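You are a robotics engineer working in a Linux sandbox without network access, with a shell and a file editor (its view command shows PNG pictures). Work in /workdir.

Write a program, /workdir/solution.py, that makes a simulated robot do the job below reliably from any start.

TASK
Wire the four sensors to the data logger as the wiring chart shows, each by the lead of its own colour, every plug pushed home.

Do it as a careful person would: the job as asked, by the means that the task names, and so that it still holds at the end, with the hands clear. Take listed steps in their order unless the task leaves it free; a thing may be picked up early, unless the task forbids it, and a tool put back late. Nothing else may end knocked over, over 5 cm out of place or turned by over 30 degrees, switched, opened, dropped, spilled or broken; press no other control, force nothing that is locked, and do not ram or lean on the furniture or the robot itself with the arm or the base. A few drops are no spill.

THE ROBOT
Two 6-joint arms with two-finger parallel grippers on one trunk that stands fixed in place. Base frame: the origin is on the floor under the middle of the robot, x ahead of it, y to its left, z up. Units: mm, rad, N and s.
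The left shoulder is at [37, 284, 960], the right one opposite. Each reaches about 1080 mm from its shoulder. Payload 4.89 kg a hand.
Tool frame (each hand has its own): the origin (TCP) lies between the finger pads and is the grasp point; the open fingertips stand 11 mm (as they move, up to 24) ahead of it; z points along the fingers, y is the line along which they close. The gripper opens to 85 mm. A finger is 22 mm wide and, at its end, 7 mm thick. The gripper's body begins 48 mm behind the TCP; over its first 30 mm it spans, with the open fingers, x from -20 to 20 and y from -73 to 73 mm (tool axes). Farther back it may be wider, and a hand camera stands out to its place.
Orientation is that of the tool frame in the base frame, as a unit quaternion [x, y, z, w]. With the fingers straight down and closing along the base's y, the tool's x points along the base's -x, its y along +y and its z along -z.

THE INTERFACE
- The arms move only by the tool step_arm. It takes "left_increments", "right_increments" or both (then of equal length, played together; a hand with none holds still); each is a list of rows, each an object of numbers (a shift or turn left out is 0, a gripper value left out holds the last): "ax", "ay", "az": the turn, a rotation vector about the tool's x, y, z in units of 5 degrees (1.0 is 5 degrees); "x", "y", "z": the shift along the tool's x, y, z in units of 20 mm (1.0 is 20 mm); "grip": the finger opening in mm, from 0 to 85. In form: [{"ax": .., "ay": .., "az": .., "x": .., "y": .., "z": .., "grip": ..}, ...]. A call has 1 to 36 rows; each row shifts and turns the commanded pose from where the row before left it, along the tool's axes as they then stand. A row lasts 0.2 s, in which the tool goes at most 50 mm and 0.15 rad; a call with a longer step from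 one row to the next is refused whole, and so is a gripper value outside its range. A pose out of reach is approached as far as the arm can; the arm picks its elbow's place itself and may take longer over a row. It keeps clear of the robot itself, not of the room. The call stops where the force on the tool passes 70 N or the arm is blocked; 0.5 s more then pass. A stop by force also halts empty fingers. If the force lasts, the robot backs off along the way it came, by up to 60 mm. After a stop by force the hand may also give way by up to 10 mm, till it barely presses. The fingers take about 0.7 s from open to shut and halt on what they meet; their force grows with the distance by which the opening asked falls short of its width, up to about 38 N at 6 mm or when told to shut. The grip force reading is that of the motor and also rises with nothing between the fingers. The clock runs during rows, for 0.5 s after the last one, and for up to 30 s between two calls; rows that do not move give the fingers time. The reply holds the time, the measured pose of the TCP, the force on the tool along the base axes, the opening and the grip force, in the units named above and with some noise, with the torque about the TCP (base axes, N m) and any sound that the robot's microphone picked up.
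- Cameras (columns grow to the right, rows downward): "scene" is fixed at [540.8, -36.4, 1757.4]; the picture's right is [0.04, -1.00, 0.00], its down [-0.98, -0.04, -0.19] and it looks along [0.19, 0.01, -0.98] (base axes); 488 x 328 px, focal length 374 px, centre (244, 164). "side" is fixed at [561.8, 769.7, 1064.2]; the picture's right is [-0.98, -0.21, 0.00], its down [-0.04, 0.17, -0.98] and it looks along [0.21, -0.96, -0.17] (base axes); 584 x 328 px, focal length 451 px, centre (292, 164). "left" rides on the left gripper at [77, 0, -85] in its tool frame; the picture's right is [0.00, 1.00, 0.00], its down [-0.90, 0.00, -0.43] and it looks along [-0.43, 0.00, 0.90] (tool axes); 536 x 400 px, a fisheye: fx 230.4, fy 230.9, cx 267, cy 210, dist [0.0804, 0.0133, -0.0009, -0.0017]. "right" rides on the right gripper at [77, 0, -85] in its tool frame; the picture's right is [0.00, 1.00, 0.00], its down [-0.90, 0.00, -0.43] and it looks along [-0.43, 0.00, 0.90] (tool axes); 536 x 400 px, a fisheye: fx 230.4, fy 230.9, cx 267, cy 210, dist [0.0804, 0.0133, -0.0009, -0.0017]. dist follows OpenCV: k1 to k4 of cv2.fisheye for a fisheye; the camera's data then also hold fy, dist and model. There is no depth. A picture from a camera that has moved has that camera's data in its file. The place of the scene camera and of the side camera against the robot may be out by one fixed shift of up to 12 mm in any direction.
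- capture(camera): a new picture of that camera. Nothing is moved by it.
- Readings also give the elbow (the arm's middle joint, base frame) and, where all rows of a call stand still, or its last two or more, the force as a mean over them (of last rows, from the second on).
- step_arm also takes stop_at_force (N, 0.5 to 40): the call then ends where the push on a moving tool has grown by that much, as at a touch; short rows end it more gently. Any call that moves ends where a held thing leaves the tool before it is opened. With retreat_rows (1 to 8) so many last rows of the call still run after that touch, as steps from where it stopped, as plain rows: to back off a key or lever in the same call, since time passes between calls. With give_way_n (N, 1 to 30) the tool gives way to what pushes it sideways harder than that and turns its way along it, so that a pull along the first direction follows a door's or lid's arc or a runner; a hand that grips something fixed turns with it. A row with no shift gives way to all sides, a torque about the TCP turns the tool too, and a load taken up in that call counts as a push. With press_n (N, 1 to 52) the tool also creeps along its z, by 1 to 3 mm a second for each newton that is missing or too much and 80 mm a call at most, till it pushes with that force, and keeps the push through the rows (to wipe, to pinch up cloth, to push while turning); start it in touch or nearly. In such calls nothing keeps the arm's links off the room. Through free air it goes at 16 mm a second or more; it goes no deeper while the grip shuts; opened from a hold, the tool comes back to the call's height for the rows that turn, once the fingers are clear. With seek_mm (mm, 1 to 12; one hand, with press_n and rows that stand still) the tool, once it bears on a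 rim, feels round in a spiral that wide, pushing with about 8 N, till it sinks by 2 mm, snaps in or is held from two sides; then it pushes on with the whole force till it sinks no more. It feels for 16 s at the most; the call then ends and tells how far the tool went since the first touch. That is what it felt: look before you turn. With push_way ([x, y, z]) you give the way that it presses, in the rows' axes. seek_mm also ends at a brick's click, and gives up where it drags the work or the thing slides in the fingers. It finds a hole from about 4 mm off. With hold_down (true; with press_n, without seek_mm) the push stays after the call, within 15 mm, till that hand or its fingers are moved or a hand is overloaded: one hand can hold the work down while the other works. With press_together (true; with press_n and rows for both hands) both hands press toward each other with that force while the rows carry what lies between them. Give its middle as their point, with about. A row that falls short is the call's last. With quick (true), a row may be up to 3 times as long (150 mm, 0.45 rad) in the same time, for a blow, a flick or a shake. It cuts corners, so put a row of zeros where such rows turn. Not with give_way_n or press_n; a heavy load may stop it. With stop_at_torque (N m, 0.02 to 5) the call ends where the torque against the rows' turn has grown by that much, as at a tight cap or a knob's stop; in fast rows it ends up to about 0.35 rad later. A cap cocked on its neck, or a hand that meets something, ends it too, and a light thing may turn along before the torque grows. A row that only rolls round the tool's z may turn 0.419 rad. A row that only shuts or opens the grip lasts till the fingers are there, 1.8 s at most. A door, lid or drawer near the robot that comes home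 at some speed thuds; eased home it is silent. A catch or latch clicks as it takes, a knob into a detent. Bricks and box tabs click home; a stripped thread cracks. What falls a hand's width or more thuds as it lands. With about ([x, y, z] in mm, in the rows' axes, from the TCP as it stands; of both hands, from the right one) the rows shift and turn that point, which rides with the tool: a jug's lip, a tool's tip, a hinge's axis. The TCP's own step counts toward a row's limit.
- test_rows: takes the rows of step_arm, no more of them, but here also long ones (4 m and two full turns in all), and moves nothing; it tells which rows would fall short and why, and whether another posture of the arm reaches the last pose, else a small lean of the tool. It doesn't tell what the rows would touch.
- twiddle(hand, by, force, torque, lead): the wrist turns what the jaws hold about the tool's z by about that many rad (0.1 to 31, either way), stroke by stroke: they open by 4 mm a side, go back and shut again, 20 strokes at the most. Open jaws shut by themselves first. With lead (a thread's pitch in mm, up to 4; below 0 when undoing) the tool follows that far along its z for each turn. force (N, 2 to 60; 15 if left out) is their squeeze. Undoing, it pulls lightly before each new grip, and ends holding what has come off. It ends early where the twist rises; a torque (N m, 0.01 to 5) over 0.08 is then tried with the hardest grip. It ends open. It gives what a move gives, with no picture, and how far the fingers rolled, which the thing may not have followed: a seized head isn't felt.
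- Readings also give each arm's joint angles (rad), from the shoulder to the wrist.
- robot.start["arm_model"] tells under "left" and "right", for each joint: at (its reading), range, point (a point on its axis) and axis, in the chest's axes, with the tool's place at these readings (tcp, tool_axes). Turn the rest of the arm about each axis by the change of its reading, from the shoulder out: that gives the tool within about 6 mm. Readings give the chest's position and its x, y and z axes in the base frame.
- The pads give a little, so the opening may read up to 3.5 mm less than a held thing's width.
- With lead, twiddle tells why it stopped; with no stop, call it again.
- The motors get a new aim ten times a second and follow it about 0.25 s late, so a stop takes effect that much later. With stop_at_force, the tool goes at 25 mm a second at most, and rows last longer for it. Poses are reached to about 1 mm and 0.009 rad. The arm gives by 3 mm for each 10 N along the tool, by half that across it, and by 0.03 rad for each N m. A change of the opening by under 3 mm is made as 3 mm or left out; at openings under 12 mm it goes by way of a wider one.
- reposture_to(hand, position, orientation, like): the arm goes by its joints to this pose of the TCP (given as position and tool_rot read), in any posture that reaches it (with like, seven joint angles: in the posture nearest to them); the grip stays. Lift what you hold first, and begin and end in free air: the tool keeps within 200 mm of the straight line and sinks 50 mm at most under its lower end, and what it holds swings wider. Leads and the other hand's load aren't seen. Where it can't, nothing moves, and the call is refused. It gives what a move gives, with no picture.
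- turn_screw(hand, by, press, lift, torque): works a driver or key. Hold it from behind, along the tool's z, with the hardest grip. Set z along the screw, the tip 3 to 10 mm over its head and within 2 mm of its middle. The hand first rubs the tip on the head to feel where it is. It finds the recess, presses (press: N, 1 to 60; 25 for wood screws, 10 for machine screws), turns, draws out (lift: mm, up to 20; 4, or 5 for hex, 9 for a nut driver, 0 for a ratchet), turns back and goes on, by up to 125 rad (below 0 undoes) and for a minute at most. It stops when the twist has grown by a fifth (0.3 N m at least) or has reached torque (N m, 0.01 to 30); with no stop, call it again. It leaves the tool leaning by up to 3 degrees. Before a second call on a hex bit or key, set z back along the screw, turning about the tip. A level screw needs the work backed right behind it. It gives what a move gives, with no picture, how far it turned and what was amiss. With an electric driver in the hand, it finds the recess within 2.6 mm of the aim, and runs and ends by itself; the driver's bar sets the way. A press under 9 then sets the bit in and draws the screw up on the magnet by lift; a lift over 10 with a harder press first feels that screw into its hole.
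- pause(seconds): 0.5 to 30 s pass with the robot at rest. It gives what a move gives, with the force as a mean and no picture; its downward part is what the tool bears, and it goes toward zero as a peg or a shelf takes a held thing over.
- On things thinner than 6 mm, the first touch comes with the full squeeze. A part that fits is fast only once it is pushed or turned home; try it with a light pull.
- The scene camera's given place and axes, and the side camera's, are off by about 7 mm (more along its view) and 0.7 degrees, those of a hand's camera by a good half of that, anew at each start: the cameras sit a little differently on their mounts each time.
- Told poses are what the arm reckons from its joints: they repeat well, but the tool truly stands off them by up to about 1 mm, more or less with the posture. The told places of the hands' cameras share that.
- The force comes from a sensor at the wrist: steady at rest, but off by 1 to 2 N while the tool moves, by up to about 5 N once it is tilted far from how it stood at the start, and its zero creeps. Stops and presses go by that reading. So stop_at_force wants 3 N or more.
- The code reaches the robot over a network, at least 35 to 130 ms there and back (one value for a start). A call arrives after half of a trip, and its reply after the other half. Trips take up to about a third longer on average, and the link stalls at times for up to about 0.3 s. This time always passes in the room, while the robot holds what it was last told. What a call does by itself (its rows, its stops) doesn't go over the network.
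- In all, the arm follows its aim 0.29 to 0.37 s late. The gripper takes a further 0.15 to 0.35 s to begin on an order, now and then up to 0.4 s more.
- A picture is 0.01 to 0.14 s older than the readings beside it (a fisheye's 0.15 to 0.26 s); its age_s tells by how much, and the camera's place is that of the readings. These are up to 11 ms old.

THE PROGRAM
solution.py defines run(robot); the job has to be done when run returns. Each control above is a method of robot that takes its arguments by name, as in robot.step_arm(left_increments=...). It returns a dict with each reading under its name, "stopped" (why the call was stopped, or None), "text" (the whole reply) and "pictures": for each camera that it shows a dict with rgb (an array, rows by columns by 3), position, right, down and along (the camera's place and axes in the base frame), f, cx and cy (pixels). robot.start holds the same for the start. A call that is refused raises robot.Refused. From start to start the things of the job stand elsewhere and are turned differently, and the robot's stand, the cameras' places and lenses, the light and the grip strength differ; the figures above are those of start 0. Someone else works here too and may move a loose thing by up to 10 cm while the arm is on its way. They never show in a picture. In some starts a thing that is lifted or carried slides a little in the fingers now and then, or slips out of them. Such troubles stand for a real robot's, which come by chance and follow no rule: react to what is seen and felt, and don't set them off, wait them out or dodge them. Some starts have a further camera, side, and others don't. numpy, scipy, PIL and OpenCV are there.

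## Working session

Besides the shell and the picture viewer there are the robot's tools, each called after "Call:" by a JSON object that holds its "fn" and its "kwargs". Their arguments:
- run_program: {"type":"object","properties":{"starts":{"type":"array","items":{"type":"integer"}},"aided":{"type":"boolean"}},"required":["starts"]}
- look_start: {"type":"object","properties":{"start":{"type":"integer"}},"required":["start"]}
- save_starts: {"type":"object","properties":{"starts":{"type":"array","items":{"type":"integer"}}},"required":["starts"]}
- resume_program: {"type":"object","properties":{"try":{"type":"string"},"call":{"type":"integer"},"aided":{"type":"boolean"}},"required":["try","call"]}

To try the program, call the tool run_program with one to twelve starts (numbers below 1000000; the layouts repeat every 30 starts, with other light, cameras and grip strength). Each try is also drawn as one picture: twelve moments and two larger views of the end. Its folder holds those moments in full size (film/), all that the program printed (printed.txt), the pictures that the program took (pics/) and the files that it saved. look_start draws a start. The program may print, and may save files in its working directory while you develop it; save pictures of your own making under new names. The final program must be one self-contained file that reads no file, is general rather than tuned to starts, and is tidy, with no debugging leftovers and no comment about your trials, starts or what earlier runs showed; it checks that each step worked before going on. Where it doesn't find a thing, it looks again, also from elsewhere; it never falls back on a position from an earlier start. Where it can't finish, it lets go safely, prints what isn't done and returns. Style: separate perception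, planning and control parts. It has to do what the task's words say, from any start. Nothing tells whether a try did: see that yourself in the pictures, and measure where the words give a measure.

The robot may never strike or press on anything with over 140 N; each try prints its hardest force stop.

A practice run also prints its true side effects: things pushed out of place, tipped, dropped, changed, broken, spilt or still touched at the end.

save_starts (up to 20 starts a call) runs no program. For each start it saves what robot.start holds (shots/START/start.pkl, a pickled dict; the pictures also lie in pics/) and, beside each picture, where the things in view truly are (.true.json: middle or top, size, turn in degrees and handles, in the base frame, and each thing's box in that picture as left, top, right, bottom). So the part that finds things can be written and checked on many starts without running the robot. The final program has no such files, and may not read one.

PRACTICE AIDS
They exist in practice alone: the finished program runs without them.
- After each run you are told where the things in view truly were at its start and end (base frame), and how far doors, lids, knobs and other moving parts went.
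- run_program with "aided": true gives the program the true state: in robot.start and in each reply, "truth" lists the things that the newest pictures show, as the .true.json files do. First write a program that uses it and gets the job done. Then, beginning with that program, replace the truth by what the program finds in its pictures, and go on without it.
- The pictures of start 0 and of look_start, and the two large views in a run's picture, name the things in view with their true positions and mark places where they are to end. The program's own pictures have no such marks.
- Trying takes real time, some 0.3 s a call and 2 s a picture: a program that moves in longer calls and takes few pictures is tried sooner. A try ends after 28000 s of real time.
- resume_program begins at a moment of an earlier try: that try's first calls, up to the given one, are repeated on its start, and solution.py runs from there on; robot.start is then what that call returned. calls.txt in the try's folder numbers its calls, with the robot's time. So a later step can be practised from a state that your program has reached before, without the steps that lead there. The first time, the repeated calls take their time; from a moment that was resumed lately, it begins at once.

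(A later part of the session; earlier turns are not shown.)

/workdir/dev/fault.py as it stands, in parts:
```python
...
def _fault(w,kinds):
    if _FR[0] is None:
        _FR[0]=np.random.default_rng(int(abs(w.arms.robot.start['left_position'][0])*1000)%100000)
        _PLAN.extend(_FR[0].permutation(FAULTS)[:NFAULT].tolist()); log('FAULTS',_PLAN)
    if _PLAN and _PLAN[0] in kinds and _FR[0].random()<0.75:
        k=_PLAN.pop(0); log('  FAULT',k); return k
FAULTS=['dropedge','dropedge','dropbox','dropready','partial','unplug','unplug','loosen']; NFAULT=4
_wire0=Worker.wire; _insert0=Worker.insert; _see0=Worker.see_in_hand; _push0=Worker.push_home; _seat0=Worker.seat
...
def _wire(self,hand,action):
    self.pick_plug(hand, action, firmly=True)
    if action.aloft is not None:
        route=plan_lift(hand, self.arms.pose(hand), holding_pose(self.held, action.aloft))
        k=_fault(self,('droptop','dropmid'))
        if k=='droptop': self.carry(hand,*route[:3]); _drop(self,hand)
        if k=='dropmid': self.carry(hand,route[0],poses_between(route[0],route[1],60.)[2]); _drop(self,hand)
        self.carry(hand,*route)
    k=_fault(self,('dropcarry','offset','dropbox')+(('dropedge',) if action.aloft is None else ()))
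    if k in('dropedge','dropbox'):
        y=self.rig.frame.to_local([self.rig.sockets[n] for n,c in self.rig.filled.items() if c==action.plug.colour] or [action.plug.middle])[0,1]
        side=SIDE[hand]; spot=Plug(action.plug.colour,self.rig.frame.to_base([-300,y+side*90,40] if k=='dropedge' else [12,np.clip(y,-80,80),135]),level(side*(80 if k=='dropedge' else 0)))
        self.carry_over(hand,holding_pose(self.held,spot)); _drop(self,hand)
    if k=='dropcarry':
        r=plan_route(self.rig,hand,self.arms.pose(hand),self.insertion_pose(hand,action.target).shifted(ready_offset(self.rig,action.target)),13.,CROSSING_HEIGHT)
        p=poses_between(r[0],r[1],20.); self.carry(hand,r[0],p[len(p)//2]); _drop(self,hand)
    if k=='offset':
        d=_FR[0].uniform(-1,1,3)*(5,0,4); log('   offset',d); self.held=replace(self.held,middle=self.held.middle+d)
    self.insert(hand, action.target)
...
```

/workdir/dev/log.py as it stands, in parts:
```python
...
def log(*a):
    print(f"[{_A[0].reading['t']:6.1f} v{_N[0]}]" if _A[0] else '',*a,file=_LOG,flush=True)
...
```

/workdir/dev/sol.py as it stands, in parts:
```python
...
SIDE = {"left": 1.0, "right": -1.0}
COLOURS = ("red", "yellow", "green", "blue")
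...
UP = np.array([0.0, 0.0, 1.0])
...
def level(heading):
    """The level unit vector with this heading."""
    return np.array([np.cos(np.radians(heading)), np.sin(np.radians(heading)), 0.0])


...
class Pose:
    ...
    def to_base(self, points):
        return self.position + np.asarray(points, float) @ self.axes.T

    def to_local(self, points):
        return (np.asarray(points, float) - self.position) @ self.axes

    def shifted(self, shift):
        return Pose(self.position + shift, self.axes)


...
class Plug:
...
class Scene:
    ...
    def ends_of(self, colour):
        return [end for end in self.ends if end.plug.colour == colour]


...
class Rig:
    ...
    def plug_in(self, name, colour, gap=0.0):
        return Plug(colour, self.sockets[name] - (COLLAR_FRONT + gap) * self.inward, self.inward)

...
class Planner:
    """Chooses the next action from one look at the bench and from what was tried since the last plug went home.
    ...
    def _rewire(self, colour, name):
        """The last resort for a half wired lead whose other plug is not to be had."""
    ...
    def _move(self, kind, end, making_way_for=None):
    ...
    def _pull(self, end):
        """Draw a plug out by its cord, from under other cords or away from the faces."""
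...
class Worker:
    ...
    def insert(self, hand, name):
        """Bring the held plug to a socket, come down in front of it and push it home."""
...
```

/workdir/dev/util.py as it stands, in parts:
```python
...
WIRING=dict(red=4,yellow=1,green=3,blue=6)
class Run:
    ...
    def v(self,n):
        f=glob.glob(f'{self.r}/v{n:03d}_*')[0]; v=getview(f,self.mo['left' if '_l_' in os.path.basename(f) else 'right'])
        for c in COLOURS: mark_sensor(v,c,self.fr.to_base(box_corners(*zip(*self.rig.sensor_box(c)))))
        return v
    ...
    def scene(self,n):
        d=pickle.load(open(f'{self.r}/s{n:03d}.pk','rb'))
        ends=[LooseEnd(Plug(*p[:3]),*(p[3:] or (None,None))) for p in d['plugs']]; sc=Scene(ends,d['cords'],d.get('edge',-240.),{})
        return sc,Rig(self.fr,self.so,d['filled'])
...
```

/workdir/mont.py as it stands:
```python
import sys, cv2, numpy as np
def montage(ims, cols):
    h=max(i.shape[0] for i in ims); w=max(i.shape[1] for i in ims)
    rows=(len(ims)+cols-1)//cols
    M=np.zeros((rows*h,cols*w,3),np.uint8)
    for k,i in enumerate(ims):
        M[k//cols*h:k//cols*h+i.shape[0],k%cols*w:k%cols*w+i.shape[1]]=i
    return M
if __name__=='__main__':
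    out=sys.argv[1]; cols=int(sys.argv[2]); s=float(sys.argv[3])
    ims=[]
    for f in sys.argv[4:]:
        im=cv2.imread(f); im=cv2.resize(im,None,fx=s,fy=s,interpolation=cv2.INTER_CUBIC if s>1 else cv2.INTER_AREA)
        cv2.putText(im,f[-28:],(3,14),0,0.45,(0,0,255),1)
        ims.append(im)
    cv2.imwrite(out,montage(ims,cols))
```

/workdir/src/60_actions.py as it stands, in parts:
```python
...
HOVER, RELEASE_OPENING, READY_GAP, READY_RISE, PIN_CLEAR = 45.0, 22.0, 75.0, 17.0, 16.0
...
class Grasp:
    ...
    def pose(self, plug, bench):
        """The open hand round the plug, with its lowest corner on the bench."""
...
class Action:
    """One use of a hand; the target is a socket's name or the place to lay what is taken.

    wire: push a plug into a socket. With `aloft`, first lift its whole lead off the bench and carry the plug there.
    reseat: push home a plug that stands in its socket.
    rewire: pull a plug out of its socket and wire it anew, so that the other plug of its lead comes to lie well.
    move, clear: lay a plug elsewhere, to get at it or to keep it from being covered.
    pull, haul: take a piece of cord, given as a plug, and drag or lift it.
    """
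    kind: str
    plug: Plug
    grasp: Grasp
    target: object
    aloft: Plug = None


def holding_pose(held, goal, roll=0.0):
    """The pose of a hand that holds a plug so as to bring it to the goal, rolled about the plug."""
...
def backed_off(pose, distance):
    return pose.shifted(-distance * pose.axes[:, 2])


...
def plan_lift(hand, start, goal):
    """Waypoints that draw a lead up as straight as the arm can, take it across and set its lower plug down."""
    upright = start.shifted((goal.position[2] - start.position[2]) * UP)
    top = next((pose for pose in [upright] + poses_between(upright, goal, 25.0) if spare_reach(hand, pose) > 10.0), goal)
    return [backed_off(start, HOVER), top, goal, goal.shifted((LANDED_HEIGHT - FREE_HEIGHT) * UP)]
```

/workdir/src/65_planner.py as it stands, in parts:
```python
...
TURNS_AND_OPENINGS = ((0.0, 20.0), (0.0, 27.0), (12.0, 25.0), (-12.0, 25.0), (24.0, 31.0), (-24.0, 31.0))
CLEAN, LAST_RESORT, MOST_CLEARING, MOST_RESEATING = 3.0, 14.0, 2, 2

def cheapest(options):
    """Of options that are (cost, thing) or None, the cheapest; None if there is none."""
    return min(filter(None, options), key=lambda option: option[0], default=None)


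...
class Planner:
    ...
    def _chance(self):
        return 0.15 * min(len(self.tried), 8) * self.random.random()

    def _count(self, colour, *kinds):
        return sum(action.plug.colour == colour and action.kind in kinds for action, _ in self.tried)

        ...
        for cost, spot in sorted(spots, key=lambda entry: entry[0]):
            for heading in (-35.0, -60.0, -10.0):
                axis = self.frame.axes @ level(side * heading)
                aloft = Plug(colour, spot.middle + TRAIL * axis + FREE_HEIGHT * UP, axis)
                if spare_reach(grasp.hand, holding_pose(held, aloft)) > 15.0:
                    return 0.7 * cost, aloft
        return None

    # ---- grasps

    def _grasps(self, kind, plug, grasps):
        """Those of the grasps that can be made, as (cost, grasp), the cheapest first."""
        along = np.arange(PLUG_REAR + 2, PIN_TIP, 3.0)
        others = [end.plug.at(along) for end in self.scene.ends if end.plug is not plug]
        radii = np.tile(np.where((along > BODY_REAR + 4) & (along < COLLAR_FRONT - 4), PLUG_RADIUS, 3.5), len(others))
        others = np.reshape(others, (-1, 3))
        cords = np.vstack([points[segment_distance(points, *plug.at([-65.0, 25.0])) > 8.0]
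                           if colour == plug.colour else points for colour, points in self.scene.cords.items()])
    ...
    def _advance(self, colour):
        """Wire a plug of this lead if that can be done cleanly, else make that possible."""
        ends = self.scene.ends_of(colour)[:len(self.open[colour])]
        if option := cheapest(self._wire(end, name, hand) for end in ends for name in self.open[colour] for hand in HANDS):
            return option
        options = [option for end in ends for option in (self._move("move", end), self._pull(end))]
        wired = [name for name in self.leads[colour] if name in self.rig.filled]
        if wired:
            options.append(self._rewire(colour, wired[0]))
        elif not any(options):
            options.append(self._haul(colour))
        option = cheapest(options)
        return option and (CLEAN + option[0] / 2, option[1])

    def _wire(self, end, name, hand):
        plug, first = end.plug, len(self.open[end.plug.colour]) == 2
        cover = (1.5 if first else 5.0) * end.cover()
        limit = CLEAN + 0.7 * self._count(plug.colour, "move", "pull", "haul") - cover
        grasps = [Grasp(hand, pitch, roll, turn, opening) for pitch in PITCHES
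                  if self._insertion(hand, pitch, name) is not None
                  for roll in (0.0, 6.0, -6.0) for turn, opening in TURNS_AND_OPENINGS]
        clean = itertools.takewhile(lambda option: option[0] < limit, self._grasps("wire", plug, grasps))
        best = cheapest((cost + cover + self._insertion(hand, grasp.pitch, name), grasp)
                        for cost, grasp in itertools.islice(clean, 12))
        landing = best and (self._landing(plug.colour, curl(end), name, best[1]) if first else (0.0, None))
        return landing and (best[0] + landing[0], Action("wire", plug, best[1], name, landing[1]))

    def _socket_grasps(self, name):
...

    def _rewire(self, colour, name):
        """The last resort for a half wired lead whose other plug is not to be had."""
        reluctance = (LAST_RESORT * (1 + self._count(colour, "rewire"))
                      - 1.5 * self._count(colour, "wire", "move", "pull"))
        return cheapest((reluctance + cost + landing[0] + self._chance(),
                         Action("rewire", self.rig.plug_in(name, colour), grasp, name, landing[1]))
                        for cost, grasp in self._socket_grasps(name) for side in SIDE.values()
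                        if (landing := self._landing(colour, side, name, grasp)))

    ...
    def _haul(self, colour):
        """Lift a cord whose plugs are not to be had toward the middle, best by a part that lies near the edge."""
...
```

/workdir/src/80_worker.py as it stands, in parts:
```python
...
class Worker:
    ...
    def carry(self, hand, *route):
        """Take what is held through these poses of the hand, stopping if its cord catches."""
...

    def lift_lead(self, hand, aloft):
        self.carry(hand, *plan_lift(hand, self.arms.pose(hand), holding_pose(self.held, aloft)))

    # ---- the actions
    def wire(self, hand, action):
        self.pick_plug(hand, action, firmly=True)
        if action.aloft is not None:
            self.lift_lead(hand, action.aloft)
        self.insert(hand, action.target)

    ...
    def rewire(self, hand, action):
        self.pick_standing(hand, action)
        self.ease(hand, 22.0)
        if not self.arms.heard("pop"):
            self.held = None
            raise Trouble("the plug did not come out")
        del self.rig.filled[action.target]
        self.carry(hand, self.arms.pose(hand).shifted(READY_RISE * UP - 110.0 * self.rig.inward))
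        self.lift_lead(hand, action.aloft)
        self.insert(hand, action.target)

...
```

```bash
cd /workdir/dev; cat > t2.py <<'E'
from util import *
import re
jobs=[]
for r in sorted(glob.glob('/workdir/runs/01[2-6]_*')):
    for l in open(r+'/log.txt'):
        m=re.search(r'v(\d+)\] ACTION (move|pull|haul)',l)
        if m: jobs.append((r,int(m.group(1)),m.group(2)))
for r,n,k in jobs:
    R=Run(r); sc,rig=R.scene(n)
    if len(rig.filled)%2==0: continue
    P=Planner(rig,sc,WIRING,[],np.random.default_rng(0))
    c=[c for c in COLOURS if len(P.open[c])==1][0]
    f=lambda o: o and round(o[0],1)
    print(r[-12:],n,k,[(f(P._move('move',e)),f(P._pull(e))) for e in sc.ends_of(c)[:1]],f(P._rewire(c,[x for x in P.leads[c] if x in rig.filled][0])))
E
python3 t2.py; python3 pl.py 016_start220:51 016_start216:68 016_start213:59 016_start224:53 016_start233:57 016_start227:127
```

```text
012_start153 71 pull [(np.float64(1.9), np.float64(4.3))] 14.4
012_start161 46 move [(np.float64(3.7), np.float64(6.1))] 14.0
013_start167 82 move [(np.float64(1.3), None)] 14.2
013_start169 74 move [(np.float64(1.6), np.float64(5.9))] 14.3
015_start186 107 haul [] 14.0
015_start186 120 haul [] 14.0
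015_start186 133 haul [] 14.0
015_start186 146 haul [] 14.0
015_start186 159 haul [] 14.0
015_start186 172 haul [(None, None)] 14.0
015_start186 185 haul [(None, None)] 14.0
015_start186 198 haul [] 14.0
015_start186 211 haul [(None, None)] 14.0
015_start186 224 haul [(None, None)] 14.0
015_start186 237 haul [(None, None)] 14.0
015_start186 250 haul [] 14.0
015_start186 263 haul [(None, None)] 14.0
015_start186 276 haul [(None, None)] 14.0
015_start186 289 haul [(None, None)] 14.0
015_start186 302 haul [] 14.0
015_start186 315 haul [(None, None)] 14.0
016_start213 138 pull [(None, None)] 14.0
016_start216 68 move [] 14.0
016_start216 81 move [] 14.0
016_start220:51 0.9s {'r': 10.6, 'y': 9.9, 'g': 0.0, 'b': 6.0} ('wire', 'b[-143.   92.    7.] h-86', ('right', 20.0, 0.0, 0.0, 27.0, -3.0), 6, 'b[-106. -220.  467.] h35')
016_start216:68 1.1s {'g': 0.0, 'b': 6.0} ('rewire', 'g[-15.  17.  45.] h-0', ('right', 20.0, 0.0, 0.0, 22.0, -3.0), 3, 'g[-106. -118.  467.] h35')
016_start213:59 2.7s {'r': 10.6, 'y': 6.0, 'g': 6.0, 'b': 0.0} ('wire', 'y[-68. 121.   7.] h-103', ('left', 15.0, 0.0, 0.0, 20.0, -3.0), 1, 'y[-91. 220. 467.] h-35')
016_start224:53 0.8s {'r': 9.9, 'y': 9.9, 'g': 0.0, 'b': 6.0} ('wire', 'b[-206.  103.    7.] h-65', ('left', 20.0, 0.0, 0.0, 27.0, -3.0), 6, 'b[-106.   50.  467.] h-35')
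016_start233:57 0.8s {'r': 6.0, 'y': 0.0, 'g': 6.7, 'b': 13.8} ('wire', 'r[-197. -117.    7.] h60', ('left', 20.0, 0.0, 0.0, 27.0, -3.0), 'red', 'r[-76. 193. 467.] h35')
016_start227:127 1.3s {'r': 9.9, 'y': 6.0, 'g': 0.0, 'b': 0.0} ('wire', 'y[-94. 131.   7.] h-123', ('left', 20.0, 0.0, 0.0, 27.0, -3.0), 1, 'y[-106.  220.  467.] h-35')
```

View /workdir/v/a.png

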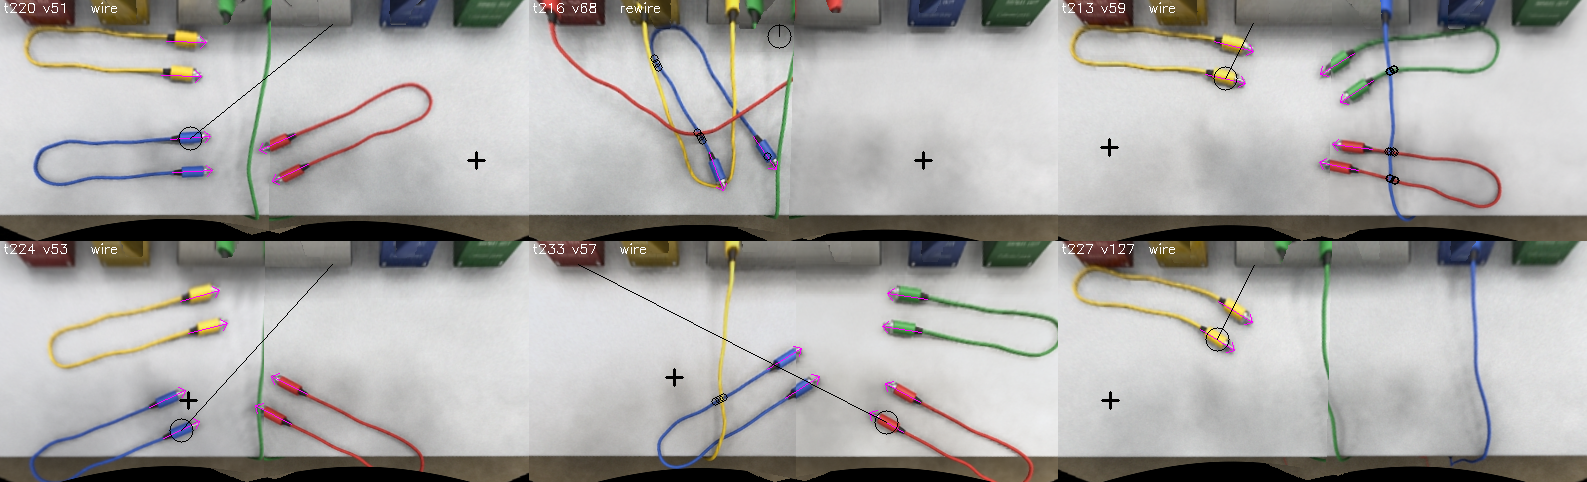

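```bash
cd /workdir; python3 - <<'E'
import sys; sys.path.insert(0,'dev'); from ed import sub
sub('65_planner.py','CLEAN, LAST_RESORT, MOST_CLEARING, MOST_RESEATING = 3.0, 14.0, 2, 2','CLEAN, MOST_CLEARING, MOST_RESEATING, TRIES_PER_REWIRING = 3.0, 2, 2, 6')
sub('65_planner.py','''        options = [option for end in ends for option in (self._move("move", end), self._pull(end))]
        wired = [name for name in self.leads[colour] if name in self.rig.filled]
        if wired:
            options.append(self._rewire(colour, wired[0]))
        elif not any(options):
            options.append(self._haul(colour))
        option = cheapest(options)
''','''        option = cheapest(option for end in ends for option in (self._move("move", end), self._pull(end)))
        tries = self._count(colour, "wire", "move", "pull") / (1 + self._count(colour, "rewire"))
        if len(self.open[colour]) == 2:
            option = option or self._haul(colour)
        elif option is None or tries >= TRIES_PER_REWIRING:
            option = self._rewire(colour) or option
''')
sub('65_planner.py','''    def _rewire(self, colour, name):
        """The last resort for a half wired lead whose other plug is not to be had."""
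        reluctance = (LAST_RESORT * (1 + self._count(colour, "rewire"))
                      - 1.5 * self._count(colour, "wire", "move", "pull"))
        return cheapest((reluctance + cost + landing[0] + self._chance(),
''','''    def _rewire(self, colour):
        """The last resort for a half wired lead whose other plug is not to be had."""
        name = next(name for name in self.leads[colour] if name in self.rig.filled)
        return cheapest((cost + landing[0] + 3.0 * self._count(colour, "rewire") + self._chance(),
''')
E
python3 build.py; cd dev;  python3 pl.py 016_start220:51 016_start216:68 016_start213:59 016_start224:53 016_start233:57 016_start227:127; cd ..; python3 - <<'E'
s=open('dev/fault.py').read()
s=s.replace("FAULTS=['dropedge','dropedge','dropbox','dropready','partial','unplug','unplug','loosen']; NFAULT=4","FAULTS=['dropedge','dropedge','dropbox','dropbox2']; NFAULT=3")
s=s.replace("k=_fault(self,('dropcarry','offset','dropbox')+(('dropedge',) if action.aloft is None else ()))","k=_fault(self,('dropcarry','offset','dropbox')+(('dropedge','dropbox2') if action.aloft is None else ()))")
s=s.replace("if k in('dropedge','dropbox'):","if k in('dropedge','dropbox','dropbox2'):")
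s=s.replace("[12,np.clip(y,-80,80),135]","[30,np.clip(y,-80,80),135]")
s=s.replace("[-300,y+side*90,40]","[-275,y,110]").replace("level(side*(80 if k=='dropedge' else 0))","level(side*(-100 if k=='dropedge' else 0))")
open('dev/fault.py','w').write(s)
E
python3 build.py dev/log.py dev/fault.py
```

```text
016_start220:51 0.3s {'r': 10.6, 'y': 9.9, 'g': 0.0, 'b': 6.0} ('rewire', 'g[-15.  17.  45.] h-0', ('right', 20.0, 0.0, 0.0, 22.0, -3.0), 3, 'g[-106. -138.  467.] h35')
016_start216:68 0.3s {'g': 0.0, 'b': 6.0} ('rewire', 'g[-15.  17.  45.] h-0', ('right', 20.0, 0.0, 0.0, 22.0, -3.0), 3, 'g[-106. -118.  467.] h35')
016_start213:59 0.3s {'r': 10.6, 'y': 6.0, 'g': 6.0, 'b': 0.0} ('rewire', 'b[-15. -85.  45.] h0', ('right', 20.0, 0.0, 0.0, 22.0, -3.0), 6, 'b[ -76. -220.  467.] h35')
016_start224:53 0.3s {'r': 9.9, 'y': 9.9, 'g': 0.0, 'b': 6.0} ('rewire', 'g[-15.  17.  45.] h-0', ('right', 20.0, 0.0, 0.0, 22.0, -3.0), 3, 'g[ -91. -118.  467.] h35')
016_start233:57 0.3s {'r': 6.0, 'y': 0.0, 'g': 6.7, 'b': 13.8} ('rewire', 'y[-15.  85.  45.] h0', ('left', 20.0, 0.0, 0.0, 22.0, -3.0), 1, 'y[-91. 220. 467.] h-35')
016_start227:127 0.4s {'r': 9.9, 'y': 6.0, 'g': 0.0, 'b': 0.0} ('rewire', 'g[-15.  17.  45.] h-0', ('left', 20.0, 0.0, 0.0, 22.0, -3.0), 3, 'g[-106.  152.  467.] h-35')
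```

Call:
{"fn": "run_program", "kwargs": {"starts": [213,220,224,227,233,235], "aided": true}}

```text
start 213: the program ran to its end; ended at 2263 s after 785 calls; force stops 0; side effects: yellow lead a on the floor; yellow lead b on the floor; picture: runs/017_start213/film.png
truly, at the start (base frame, mm): red lead middle [660.0, -127.0, 743.0]; red plug middle [659.0, -10.0, 747.0], turned -4.0 degrees; red plug middle [700.0, -17.0, 747.0], turned 170.0 degrees; yellow lead middle [821.0, 254.0, 743.0]; yellow plug middle [782.0, 145.0, 747.0], turned -14.0 degrees; yellow plug middle [822.0, 134.0, 747.0], turned 163.0 degrees; blue lead middle [709.0, 313.0, 743.0]; blue plug middle [668.0, 202.0, 747.0], turned -9.0 degrees; blue plug middle [709.0, 195.0, 747.0], turned 169.0 degrees; green lead middle [817.0, -114.0, 743.0]; green plug middle [766.0, -19.0, 747.0], turned -147.0 degrees; green plug middle [800.0, 5.0, 747.0], turned -146.0 degrees; sieve lid middle [710.0, 495.0, 754.0], turned -90.0 degrees; black sieve middle [825.0, 495.0, 756.0], turned -110.0 degrees; teal sieve middle [705.0, 610.0, 756.0], turned -98.0 degrees; cell head middle [800.0, -450.0, 765.0], turned -90.0 degrees
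truly, at the end (base frame, mm): red lead middle [754.0, 152.0, 762.0]; red plug middle [835.0, 293.0, 785.0], turned -62.0 degrees; red plug middle [835.0, 8.0, 785.0], turned 90.0 degrees; yellow lead middle [520.0, 49.0, 4.0]; yellow plug middle [544.0, 137.0, 6.0], turned 84.0 degrees; yellow plug middle [606.0, 121.0, 7.0], turned 14.0 degrees; blue lead middle [765.0, -94.0, 775.0]; blue plug middle [835.0, -150.0, 785.0], turned 89.0 degrees; blue plug middle [835.0, -60.0, 785.0], turned -90.0 degrees; green lead middle [758.0, -102.0, 764.0]; green plug middle [834.0, -243.0, 784.0], turned -94.0 degrees; green plug middle [835.0, 42.0, 785.0], turned 90.0 degrees; sieve lid middle [710.0, 495.0, 754.0], turned -90.0 degrees; bleed cap middle [690.0, -535.0, 752.0], turned -90.0 degrees; sheathed clay specimen middle [710.0, -605.0, 778.0], turned -90.0 degrees; cell head middle [800.0, -450.0, 765.0], turned -90.0 degrees
Stopped: no way was found to take the remaining plugs.
Not done: the yellow lead is not in channel 1; the yellow lead is not in its sensor.

start 220: the program ran to its end; ended at 1523 s after 525 calls; force stops 0; side effects: none; picture: runs/017_start220/film.png
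truly, at the start (base frame, mm): red lead middle [729.0, -156.0, 743.0]; red plug middle [663.0, -59.0, 747.0], turned 30.0 degrees; red plug middle [702.0, -42.0, 747.0], turned -157.0 degrees; yellow lead middle [819.0, 189.0, 743.0]; yellow plug middle [786.0, 76.0, 747.0], turned -7.0 degrees; yellow plug middle [827.0, 71.0, 747.0], turned 153.0 degrees; blue lead middle [679.0, 180.0, 743.0]; blue plug middle [665.0, 64.0, 747.0], turned 5.0 degrees; blue plug middle [707.0, 66.0, 747.0], turned -178.0 degrees; green lead middle [808.0, -269.0, 743.0]; green plug middle [753.0, -172.0, 747.0], turned 30.0 degrees; green plug middle [790.0, -152.0, 747.0], turned -151.0 degrees; sieve lid middle [710.0, 445.0, 754.0], turned -90.0 degrees; cell head middle [800.0, -500.0, 765.0], turned -90.0 degrees
truly, at the end (base frame, mm): red lead middle [751.0, 97.0, 769.0]; red plug middle [835.0, 242.0, 785.0], turned -90.0 degrees; red plug middle [835.0, -42.0, 785.0], turned -91.0 degrees; yellow lead middle [724.0, 100.0, 759.0]; yellow plug middle [835.0, 60.0, 785.0], turned 94.0 degrees; yellow plug middle [835.0, 149.0, 785.0], turned 94.0 degrees; blue lead middle [724.0, -155.0, 758.0]; blue plug middle [834.0, -199.0, 784.0], turned -95.0 degrees; blue plug middle [835.0, -110.0, 785.0], turned 103.0 degrees; green lead middle [753.0, -149.0, 766.0]; green plug middle [835.0, -8.0, 785.0], turned 90.0 degrees; green plug middle [835.0, -293.0, 785.0], turned -90.0 degrees; sieve lid middle [710.0, 445.0, 754.0], turned -90.0 degrees; teal sieve middle [705.0, 560.0, 756.0], turned -98.0 degrees; bleed cap middle [690.0, -585.0, 752.0], turned -90.0 degrees; cell head middle [800.0, -500.0, 765.0], turned -90.0 degrees
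All four sensors are wired.

start 224: the program ran to its end; ended at 1650 s after 577 calls; force stops 0; side effects: none; picture: runs/017_start224/film.png
truly, at the start (base frame, mm): red lead middle [678.0, -50.0, 741.0]; red plug middle [712.0, 63.0, 746.0], turned -28.0 degrees; red plug middle [749.0, 43.0, 746.0], turned -28.0 degrees; yellow lead middle [814.0, 263.0, 743.0]; yellow plug middle [821.0, 145.0, 747.0], turned 14.0 degrees; yellow plug middle [862.0, 155.0, 747.0], turned -175.0 degrees; blue lead middle [669.0, 294.0, 740.0]; blue plug middle [694.0, 178.0, 746.0], turned -156.0 degrees; blue plug middle [733.0, 195.0, 746.0], turned -156.0 degrees; green lead middle [764.0, -129.0, 743.0]; green plug middle [816.0, -24.0, 747.0], turned -22.0 degrees; green plug middle [850.0, -49.0, 747.0], turned 142.0 degrees; sieve lid middle [760.0, 545.0, 754.0], turned -90.0 degrees
truly, at the end (base frame, mm): red lead middle [801.0, 197.0, 768.0]; red plug middle [885.0, 343.0, 785.0], turned 84.0 degrees; red plug middle [885.0, 58.0, 785.0], turned 89.0 degrees; yellow lead middle [776.0, 191.0, 760.0]; yellow plug middle [885.0, 160.0, 785.0], turned 153.0 degrees; yellow plug middle [885.0, 249.0, 785.0], turned 90.0 degrees; blue lead middle [775.0, -72.0, 769.0]; blue plug middle [885.0, -10.0, 785.0], turned 90.0 degrees; blue plug middle [885.0, -99.0, 785.0], turned 89.0 degrees; green lead middle [803.0, -49.0, 762.0]; green plug middle [885.0, 92.0, 785.0], turned -89.0 degrees; green plug middle [885.0, -193.0, 785.0], turned 89.0 degrees; bleed cap middle [740.0, -485.0, 752.0], turned -90.0 degrees; sheathed clay specimen middle [760.0, -555.0, 778.0], turned -90.0 degrees; sieve lid middle [760.0, 545.0, 754.0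], turned -90.0 degrees; cell head middle [850.0, -400.0, 765.0], turned -90.0 degrees
All four sensors are wired.

start 227: the program ran to its end; ended at 1868 s after 621 calls; force stops 0; side effects: none; picture: runs/017_start227/film.png
truly, at the start (base frame, mm): red lead middle [704.0, -169.0, 743.0]; red plug middle [714.0, -52.0, 747.0], turned -9.0 degrees; red plug middle [755.0, -63.0, 747.0], turned 164.0 degrees; yellow lead middle [866.0, 300.0, 743.0]; yellow plug middle [807.0, 205.0, 747.0], turned -34.0 degrees; yellow plug middle [842.0, 182.0, 747.0], turned -34.0 degrees; blue lead middle [761.0, 280.0, 743.0]; blue plug middle [708.0, 175.0, 747.0], turned -15.0 degrees; blue plug middle [748.0, 163.0, 747.0], turned 162.0 degrees; green lead middle [855.0, -45.0, 743.0]; green plug middle [831.0, 70.0, 747.0], turned 16.0 degrees; green plug middle [873.0, 71.0, 747.0], turned -180.0 degrees; sieve lid middle [760.0, 545.0, 754.0], turned -90.0 degrees; cell head middle [850.0, -400.0, 765.0], turned -90.0 degrees; black sieve middle [875.0, 545.0, 756.0], turned -110.0 degrees; bleed cap middle [740.0, -485.0, 752.0], turned -90.0 degrees
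truly, at the end (base frame, mm): red lead middle [801.0, 200.0, 769.0]; red plug middle [885.0, 342.0, 785.0], turned -92.0 degrees; red plug middle [885.0, 58.0, 785.0], turned 89.0 degrees; yellow lead middle [776.0, 187.0, 760.0]; yellow plug middle [885.0, 160.0, 785.0], turned 92.0 degrees; yellow plug middle [885.0, 249.0, 785.0], turned 92.0 degrees; blue lead middle [776.0, -74.0, 763.0]; blue plug middle [885.0, -100.0, 785.0], turned 91.0 degrees; blue plug middle [885.0, -10.0, 785.0], turned 90.0 degrees; green lead middle [819.0, -43.0, 768.0]; green plug middle [884.0, 91.0, 784.0], turned 89.0 degrees; green plug middle [884.0, -193.0, 785.0], turned -91.0 degrees; bleed cap middle [740.0, -485.0, 752.0], turned -90.0 degrees; sheathed clay specimen middle [760.0, -555.0, 778.0], turned -90.0 degrees; sieve lid middle [760.0, 545.0, 754.0], turned -90.0 degrees; cell head middle [850.0, -400.0, 765.0], turned -90.0 degrees
All four sensors are wired.

start 233: the program ran to its end; ended at 1627 s after 595 calls; force stops 1, the hardest at 70 N; side effects: yellow lead a on the floor; yellow lead b on the floor; picture: runs/017_start233/film.png
truly, at the start (base frame, mm): red lead middle [618.0, -255.0, 740.0]; red plug middle [653.0, -142.0, 746.0], turned -29.0 degrees; red plug middle [690.0, -163.0, 746.0], turned -30.0 degrees; yellow lead middle [705.0, 217.0, 743.0]; yellow plug middle [754.0, 110.0, 747.0], turned 35.0 degrees; yellow plug middle [789.0, 134.0, 747.0], turned -154.0 degrees; blue lead middle [653.0, 72.0, 743.0]; blue plug middle [696.0, -37.0, 747.0], turned 36.0 degrees; blue plug middle [732.0, -15.0, 747.0], turned -149.0 degrees; green lead middle [772.0, -279.0, 743.0]; green plug middle [770.0,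 -161.0, 747.0], turned 6.0 degrees; green plug middle [812.0, -168.0, 747.0], turned 170.0 degrees
truly, at the end (base frame, mm): red lead middle [755.0, 98.0, 761.0]; red plug middle [835.0, 243.0, 785.0], turned -90.0 degrees; red plug middle [835.0, -42.0, 785.0], turned -90.0 degrees; yellow lead middle [563.0, 122.0, 5.0]; yellow plug middle [497.0, 244.0, 8.0], turned 29.0 degrees; yellow plug middle [595.0, 222.0, 7.0], turned 19.0 degrees; blue lead middle [725.0, -152.0, 772.0]; blue plug middle [835.0, -110.0, 785.0], turned -90.0 degrees; blue plug middle [835.0, -199.0, 785.0], turned -91.0 degrees; green lead middle [753.0, -148.0, 763.0]; green plug middle [835.0, -8.0, 785.0], turned 11.0 degrees; green plug middle [835.0, -293.0, 785.0], turned 88.0 degrees; sieve lid middle [710.0, 445.0, 754.0], turned -90.0 degrees; teal sieve middle [705.0, 560.0, 756.0], turned -98.0 degrees; bleed cap middle [690.0, -585.0, 752.0], turned -90.0 degrees; cell head middle [800.0, -500.0, 765.0], turned -90.0 degrees
Stopped: no way was found to take the remaining plugs.
Not done: the yellow lead is not in channel 1; the yellow lead is not in its sensor.

start 235: the program ran to its end; ended at 1422 s after 517 calls; force stops 0; side effects: blue lead a on the floor; blue lead b on the floor; picture: runs/017_start235/film.png
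truly, at the start (base frame, mm): red lead middle [626.0, -262.0, 742.0]; red plug middle [643.0, -145.0, 746.0], turned -19.0 degrees; red plug middle [683.0, -159.0, 746.0], turned -20.0 degrees; yellow lead middle [817.0, 239.0, 743.0]; yellow plug middle [765.0, 135.0, 747.0], turned -18.0 degrees; yellow plug middle [805.0, 121.0, 747.0], turned 158.0 degrees; blue lead middle [651.0, 109.0, 743.0]; blue plug middle [649.0, -8.0, 747.0], turned 10.0 degrees; blue plug middle [690.0, -2.0, 747.0], turned -172.0 degrees; green lead middle [708.0, -220.0, 743.0]; green plug middle [731.0, -105.0, 747.0], turned -2.0 degrees; green plug middle [770.0, -120.0, 747.0], turned 157.0 degrees
truly, at the end (base frame, mm): red lead middle [751.0, 98.0, 769.0]; red plug middle [835.0, 242.0, 785.0], turned -91.0 degrees; red plug middle [835.0, -42.0, 785.0], turned -91.0 degrees; yellow lead middle [724.0, 99.0, 760.0]; yellow plug middle [835.0, 60.0, 785.0], turned 91.0 degrees; yellow plug middle [835.0, 149.0, 785.0], turned 91.0 degrees; blue lead middle [644.0, 157.0, 5.0]; blue plug middle [518.0, 165.0, 6.0], turned -146.0 degrees; blue plug middle [582.0, 228.0, 7.0], turned 113.0 degrees; green lead middle [753.0, -149.0, 761.0]; green plug middle [834.0, -9.0, 784.0], turned 85.0 degrees; green plug middle [835.0, -293.0, 785.0], turned 89.0 degrees; sieve lid middle [710.0, 445.0, 754.0], turned -90.0 degrees; teal sieve middle [705.0, 560.0, 756.0], turned -98.0 degrees; bleed cap middle [690.0, -585.0, 752.0], turned -90.0 degrees; cell head middle [800.0, -500.0, 765.0], turned -90.0 degrees
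Stopped: no way was found to take the remaining plugs.
Not done: the blue lead is not in channel 6; the blue lead is not in its sensor.
```

```bash
cd /workdir; python3 dev/brief.py '017_*'
```

```text
== 017_start213 17 actions 2242.0 s
  v27 wire b[-157 30] h47 (L,20,0,0,27) 6 FAULT dropedge !! injected drop closer
  v40 rewire b[-14 -173 44] h0 (L,20,0,0,22) blue aloft b[-91 1]  HEARD  pop
  v46 move b[-161 15] h166 (R,20,0,180,27) b[-125 60] h90  closer
  v73 wire y[-168 239] h54 (L,20,0,0,27) yellow FAULT dropedge !! injected drop closer
  v86 rewire y[-15 85 45] h0 (L,20,0,0,22) 1 aloft y[-106 220]  HEARD  pop {stop lift_lead} !! a move was stopped (stopped in row 17 (left hand): the force o closer
  v98 wire y[-103 235] h12 (L,20,0,0,27) yellow aloft y[-48 47] {stop _wire} !! a move was stopped (stopped in row 19 (left hand): the force o
  v103 move g[-50 -19] h125 (R,20,0,180,27) g[-125 60] h90 
  v108 wire g[-121 61] h124 (L,20,0,0,27) 3 aloft g[-91 172] closer
  v123 wire g[-133 206 9] h67 t-9 (R,20,0,0,27) green FAULT dropbox !! injected drop closer
  v136 rewire g[-15 17 45] h0 (R,20,0,0,22) 3 aloft g[-76 -178]  HEARD  pop HEARD  thud, thud closer
  v150 move g[-146 -159] h-72 (R,20,0,180,20,9) g[-125 -210] h-60  closer
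  v163 wire g[-125 -207] h-75 (R,15,0,0,27) green closer
  v178 wire r[-190 -34] h79 (L,20,0,0,27) red aloft r[-106 132] closer
  v193 wire r[-146 105] h-53 (L,20,0,0,27) 4 closer closer closer closer closer
== 017_start220 14 actions 1498.5 s
  v27 wire g[-157 -149] h38 (L,20,0,0,27) 3 FAULT dropedge !! injected drop
  v32 wire g[-140 -181] h140 (R,15,-6,-12,25) 3 FAULT dropbox !! injected drop closer
  v45 rewire g[-15 -267 44] h-0 (R,20,0,0,22) green aloft g[-121 -192]  HEARD  pop HEARD  thud
  v51 wire g[-173 -132] h-33 (R,20,0,0,27) 3 FAULT dropbox2 !! injected drop closer
  v64 wire b[-142 91] h-86 (R,20,0,0,27) 6 aloft b[-91 -220] closer
  v79 wire b[-152 -243] h-53 (R,20,0,0,27) blue closer
  v94 rewire g[-15 -267 44] h-0 (R,20,0,0,22) green aloft g[-106 -32]  HEARD  pop
  v100 move g[-154 12 10] h45 t-19 (R,20,0,180,27,9) g[-100 30] h90 
  v105 wire g[-92 24] h86 (R,15,0,0,27) 3 {stop withdraw}
  v126 wire r[-147 -19] h105 (L,20,0,0,27) 4 aloft r[-106 178] probe
== 017_start224 14 actions 1626.4 s
  v43 wire b[-161 76] h60 (R,20,0,0,27) blue FAULT dropedge HEARD  thud !! injected drop closer
  v56 rewire b[-15 -85 45] h-0 (R,20,0,0,22) 6 aloft b[-106 -220]  HEARD  pop {stop lift_lead} !! a move was stopped (stopped in row 17 (right hand): the force  closer
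  v68 wire y[-79 70] h-75 (L,20,0,0,27) 1 aloft y[-106 220] closer
  v83 wire y[-165 246] h59 (L,20,0,0,27) yellow FAULT dropedge !! injected drop closer
  v96 wire y[-171 204] h18 (L,20,0,0,27) yellow FAULT dropbox2 !! injected drop closer
  v109 wire y[-126 68 10] h-133 t-16 (L,15,0,12,25) yellow !! the plug did not click home closer
  v124 wire y[-108 201] h26 (L,20,0,0,27) yellow closer
== 017_start227 17 actions 1842.9 s
  v27 wire g[-120 -189 9] h-47 t-12 (R,20,0,0,27) green FAULT dropedge !! injected drop closer
  v40 rewire g[-15 17 45] h-0 (R,20,0,0,22) 3 aloft g[-48 -209]  HEARD  pop
  v53 clear y[-93 131] h-122 (L,20,0,0,27) y[-125 30] h-90 
  v58 wire r[-185 -126] h74 (R,20,0,0,27) 4 aloft r[-91 -152] FAULT dropbox !! injected drop closer
  v71 wire b[-192 101] h-107 (L,25,0,0,27) blue aloft b[-106 -78] closer
  v86 wire b[-154 -33] h53 (L,20,0,0,27) 6 FAULT dropedge !! injected drop closer
  v99 clear r[-135 -186] h-104 (R,20,0,0,27) r[-175 -180] h-90  closer
  v112 move b[-143 -97] h-1 (R,20,0,0,27,9) b[-125 -150] h60  closer
  v125 pull b[-168 -208 2] h94 (R,10,0,0,24,0) b[-219 -294 2] h94  closer
  v152 move b[-172 -233] h19 (L,20,0,0,27) b[-125 -180] h-0 
== 017_start233 11 actions 1606.9 s
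  v29 wire y[-160 246] h54 (L,20,0,0,27) yellow FAULT dropbox2 !! injected drop
  v34 wire y[-18 121] h-45 (R,25,0,12,25) yellow FAULT dropbox !! injected drop
  v39 wire y[-18 119] h-45 (L,25,0,12,25) yellow FAULT dropedge !! injected drop closer
  v52 rewire y[-15 85 45] h-0 (L,20,0,0,22) 1 aloft y[-106 220]  HEARD  pop {stop lift_lead} HEARD  thud, thud !! a move was stopped (stopped in row 18 (left hand): the force o closer
  v64 wire r[-159 -137] h60 (L,15,0,0,27) 4 aloft r[-106 118] closer
  v79 wire r[-163 149] h56 (L,20,0,0,27) red closer
  v94 wire g[-79 -136] h81 (R,20,0,0,27) 3 aloft g[-106 -118] closer
  v109 wire g[-166 -143] h-59 (R,20,0,0,27) green closer
  v124 wire b[-125 12] h-46 (R,20,0,0,27) blue aloft b[-106 -38] closer
  v139 wire b[-157 -8] h81 (L,20,0,0,27) 6 closer closer closer closer closer
== 017_start235 12 actions 1401.7 s
  v69 wire b[-142 -14] h51 (L,20,0,0,27) 6 FAULT dropedge !! injected drop
  v74 pull b[-153 -121 2] h-6 (L,10,0,0,24,0) b[-188 13 2] h-6 
  v79 wire b[-140 -23] h-33 (R,20,0,0,27) 6 FAULT dropedge HEARD  thud !! injected drop closer
  v92 rewire b[-15 -173 44] h-0 (R,20,0,0,22) blue aloft b[-106 -38]  HEARD  pop {stop lift_lead} !! a move was stopped (stopped in row 17 (right hand): the force  closer
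  v104 wire b[-150 30] h46 (R,20,0,0,27) 6 aloft b[-106 -220] {stop _wire} HEARD  thud, thud !! a move was stopped (stopped in row 19 (right hand): the force  closer closer closer closer closer
```

```bash
cd /workdir; python3 - <<'E'
import sys; sys.path.insert(0,'dev'); from ed import sub
sub('60_actions.py','''    wire: push a plug into a socket. With `aloft`, first lift its whole lead off the bench and carry the plug there.
''','''    wire: push a plug into a socket. With `aloft`, first lift its whole lead off the bench and carry the plug there;
        with `via` too, lift it there, beyond the bench's edge, on which a plug that hangs down would catch.
''')
sub('60_actions.py','''    aloft: Plug = None
''','''    aloft: Plug = None
    via: Plug = None
''')
sub('65_planner.py','''        return landing and (best[0] + landing[0], Action("wire", plug, best[1], name, landing[1]))
''','''        via = self._beyond_edge(plug, hand) if first and len(self.scene.ends_of(plug.colour)) < 2 else None
        return landing and (best[0] + landing[0], Action("wire", plug, best[1], name, landing[1], via))
''')
sub('65_planner.py','''        return cheapest((cost + landing[0] + 3.0 * self._count(colour, "rewire") + self._chance(),
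                         Action("rewire", self.rig.plug_in(name, colour), grasp, name, landing[1]))
''','''        plug = self.rig.plug_in(name, colour)
        return cheapest((cost + landing[0] + 3.0 * self._count(colour, "rewire") + self._chance(),
                         Action("rewire", plug, grasp, name, landing[1], self._beyond_edge(plug, grasp.hand)))
''')
sub('65_planner.py','''    # ---- grasps
''','''    def _beyond_edge(self, plug, hand):
        """A place over the bench's edge, abreast of a plug but away from the other hand, from which its lead hangs free."""
        across = SIDE[hand] * max(SIDE[hand] * self.frame.to_local(plug.middle)[1], -100.0)
        return Plug(plug.colour, self.frame.to_base([self.scene.edge - 10.0, across, 200.0]), self.rig.inward)

    # ---- grasps
''')
sub('80_worker.py','''    def lift_lead(self, hand, aloft):
        self.carry(hand, *plan_lift(hand, self.arms.pose(hand), holding_pose(self.held, aloft)))
''','''    def lift_lead(self, hand, action):
        if action.via is not None:
            self.carry(hand, backed_off(self.arms.pose(hand), HOVER), holding_pose(self.held, action.via))
        self.carry(hand, *plan_lift(hand, self.arms.pose(hand), holding_pose(self.held, action.aloft)))
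''')
sub('80_worker.py','''            self.lift_lead(hand, action.aloft)
''','''            self.lift_lead(hand, action)
''')
sub('80_worker.py','''        self.carry(hand, self.arms.pose(hand).shifted(READY_RISE * UP - 110.0 * self.rig.inward))
        self.lift_lead(hand, action.aloft)
''','''        self.lift_lead(hand, action)
''')
s=open('dev/fault.py').read()
s=s.replace("        self.carry(hand,*route)\n","        self.lift_lead(hand,action)\n")
open('dev/fault.py','w').write(s)
E
python3 build.py dev/log.py dev/fault.py; grep -n "did not click" -B25 runs/017_start224/log.txt | cut -c1-220 | head -60
```

```text
81-[ 852.5 v96]   okgap green -268.0 -1.3
82-[ 852.5 v96] scene (27s) calls 306 b[-100.9 -267.2    7. ] h-60 r[-192.7  -13.4    7. ] h57 r[-155.6  -29.2    7. ] h60 y[-171.4  204.     7. ] h18 g[-5.2 74.5  7. ] h-129 filled [3, 'green', 1] 
83-[ 852.5 v96] ACTION wire y[-171.4  204.     7. ] h18 ('left', 20.0, 0.0, 0.0, 27.0, -3.0) yellow 
84-[ 888.6 v97]   close_in shift [0.7 0.2 0. ] raised -0.3
85-[ 890.3 v97]   picked 12.9 [-3.6  0.  22.9] p20
86-[ 890.3 v97]   FAULT dropbox2
87-[ 916.0 v97]   TROUBLE injected drop
88-[ 964.7 v109]   okgap yellow 85.0 -0.7
89-[ 964.7 v109]   okgap green 17.0 -0.5
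90-[ 964.7 v109]   okgap green -268.0 -1.3
91-[ 964.7 v109] scene (34s) calls 344 b[-100.9 -267.     7. ] h-60 r[-155.7  -29.2    7. ] h60 r[-192.6  -13.5    7. ] h57 y[-126.2   68.8   10.3] h-133 t-16 filled [3, 'green', 1] 
92-[ 964.7 v109] ACTION wire y[-126.2   68.8   10.3] h-133 t-16 ('left', 15.0, 0.0, 12.0, 25.0, -3.0) yellow 
93-[1007.3 v110]   close_in shift [ 0.3 -0.2  0. ] raised -0.4
94-[1009.1 v110]   picked 13.1 [-3.9  0.  18.6] p32
95-[1018.3 v111]   in hand [-3.9  0.  18.6] -> [-6.9  0.6 20.3] mis 0.10 truth [-4.3 -0.1 18.6]
96-[1021.5 v112]   ring [-0.  -2.  -5.2]
97-[1025.7 v112]   push to [868.3 247.3 793.8] [-0.1 30.8  0. ]
98-[1028.9 v112]     step ['feel_hole', 'insert'] {'stop_at_force': 5.0} [862.1 247.1 793.5] [ 0.2 30.4  0.3] F [-0.5, 2.6, 1.8] o 13.1 stopped in row 8 (left hand): the force on the tool changed by as much
99-[1030.7 v112]     step ['press', 'feel_hole'] {'press_n': 6.0} [862.2 247.  793.6] [ 0.1 30.3  0.2] F [-5.0, 2.4, 2.0] o 13.1 
100-[1032.4 v112]     step ['press', 'feel_hole'] {'press_n': 14.0} [862.2 247.  793.8] [ 0.1 30.   0.2] F [-14.5, 3.0, 3.3] o 13.1 
101-[1034.1 v112]     step ['press', 'push_home'] {'press_n': 22.0} [862.3 247.  794. ] [ 0.2 29.7  0.3] F [-22.7, 3.2, 4.6] o 13.1 
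102-[1035.9 v112]     step ['press', 'push_home'] {'press_n': 30.0} [862.6 247.1 793.7] [-0.2 29.5  0.1] F [-28.3, 4.6, 5.0] o 13.1 
103-[1037.6 v112]     step ['press', 'push_home'] {'press_n': 38.0} [863.3 247.2 793.4] [-0.2 29.2  0.1] F [-38.2, 5.6, 5.5] o 12.9 
104-[1039.3 v112]     step ['press', 'push_home'] {'press_n': 45.0} [865.7 247.1 791.7] [-0.1 28.8  0.1] F [-42.3, 6.2, 1.6] o 12.4 
105-[1041.0 v112]     step ['press', 'push_home'] {'press_n': 52.0} [866.7 246.8 791.6] [-0.1 28.5  0.3] F [-51.6, 8.4, 3.2] o 12.4 
106:[1066.3 v112]   TROUBLE the plug did not click home
```

```bash
cd /workdir; python3 - <<'E'
import glob,re,numpy as np
R=[];N=0
for f in sorted(glob.glob('runs/01[2-7]_*/log.txt')):
    for l in open(f):
        m=re.search(r'\] +ring (.*)',l)
        if m:
            if 'None' in m.group(1): N+=1; continue
            v=np.array(m.group(1).strip('[]').split(),float); R.append(v)
            if np.linalg.norm(v)>2.2: print(f,l.strip())
R=np.array(R); print(len(R),N,R.mean(0),R.std(0),np.percentile(np.linalg.norm(R,axis=1),[50,90,99]))
E
```

```text
runs/017_start224/log.txt [1021.5 v112]   ring [-0.  -2.  -5.2]
342 9 [ 0.         -0.03976608  0.04795322] [0.         0.41710216 0.58297876] [0.53851648 1.02956301 1.44177245]
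```

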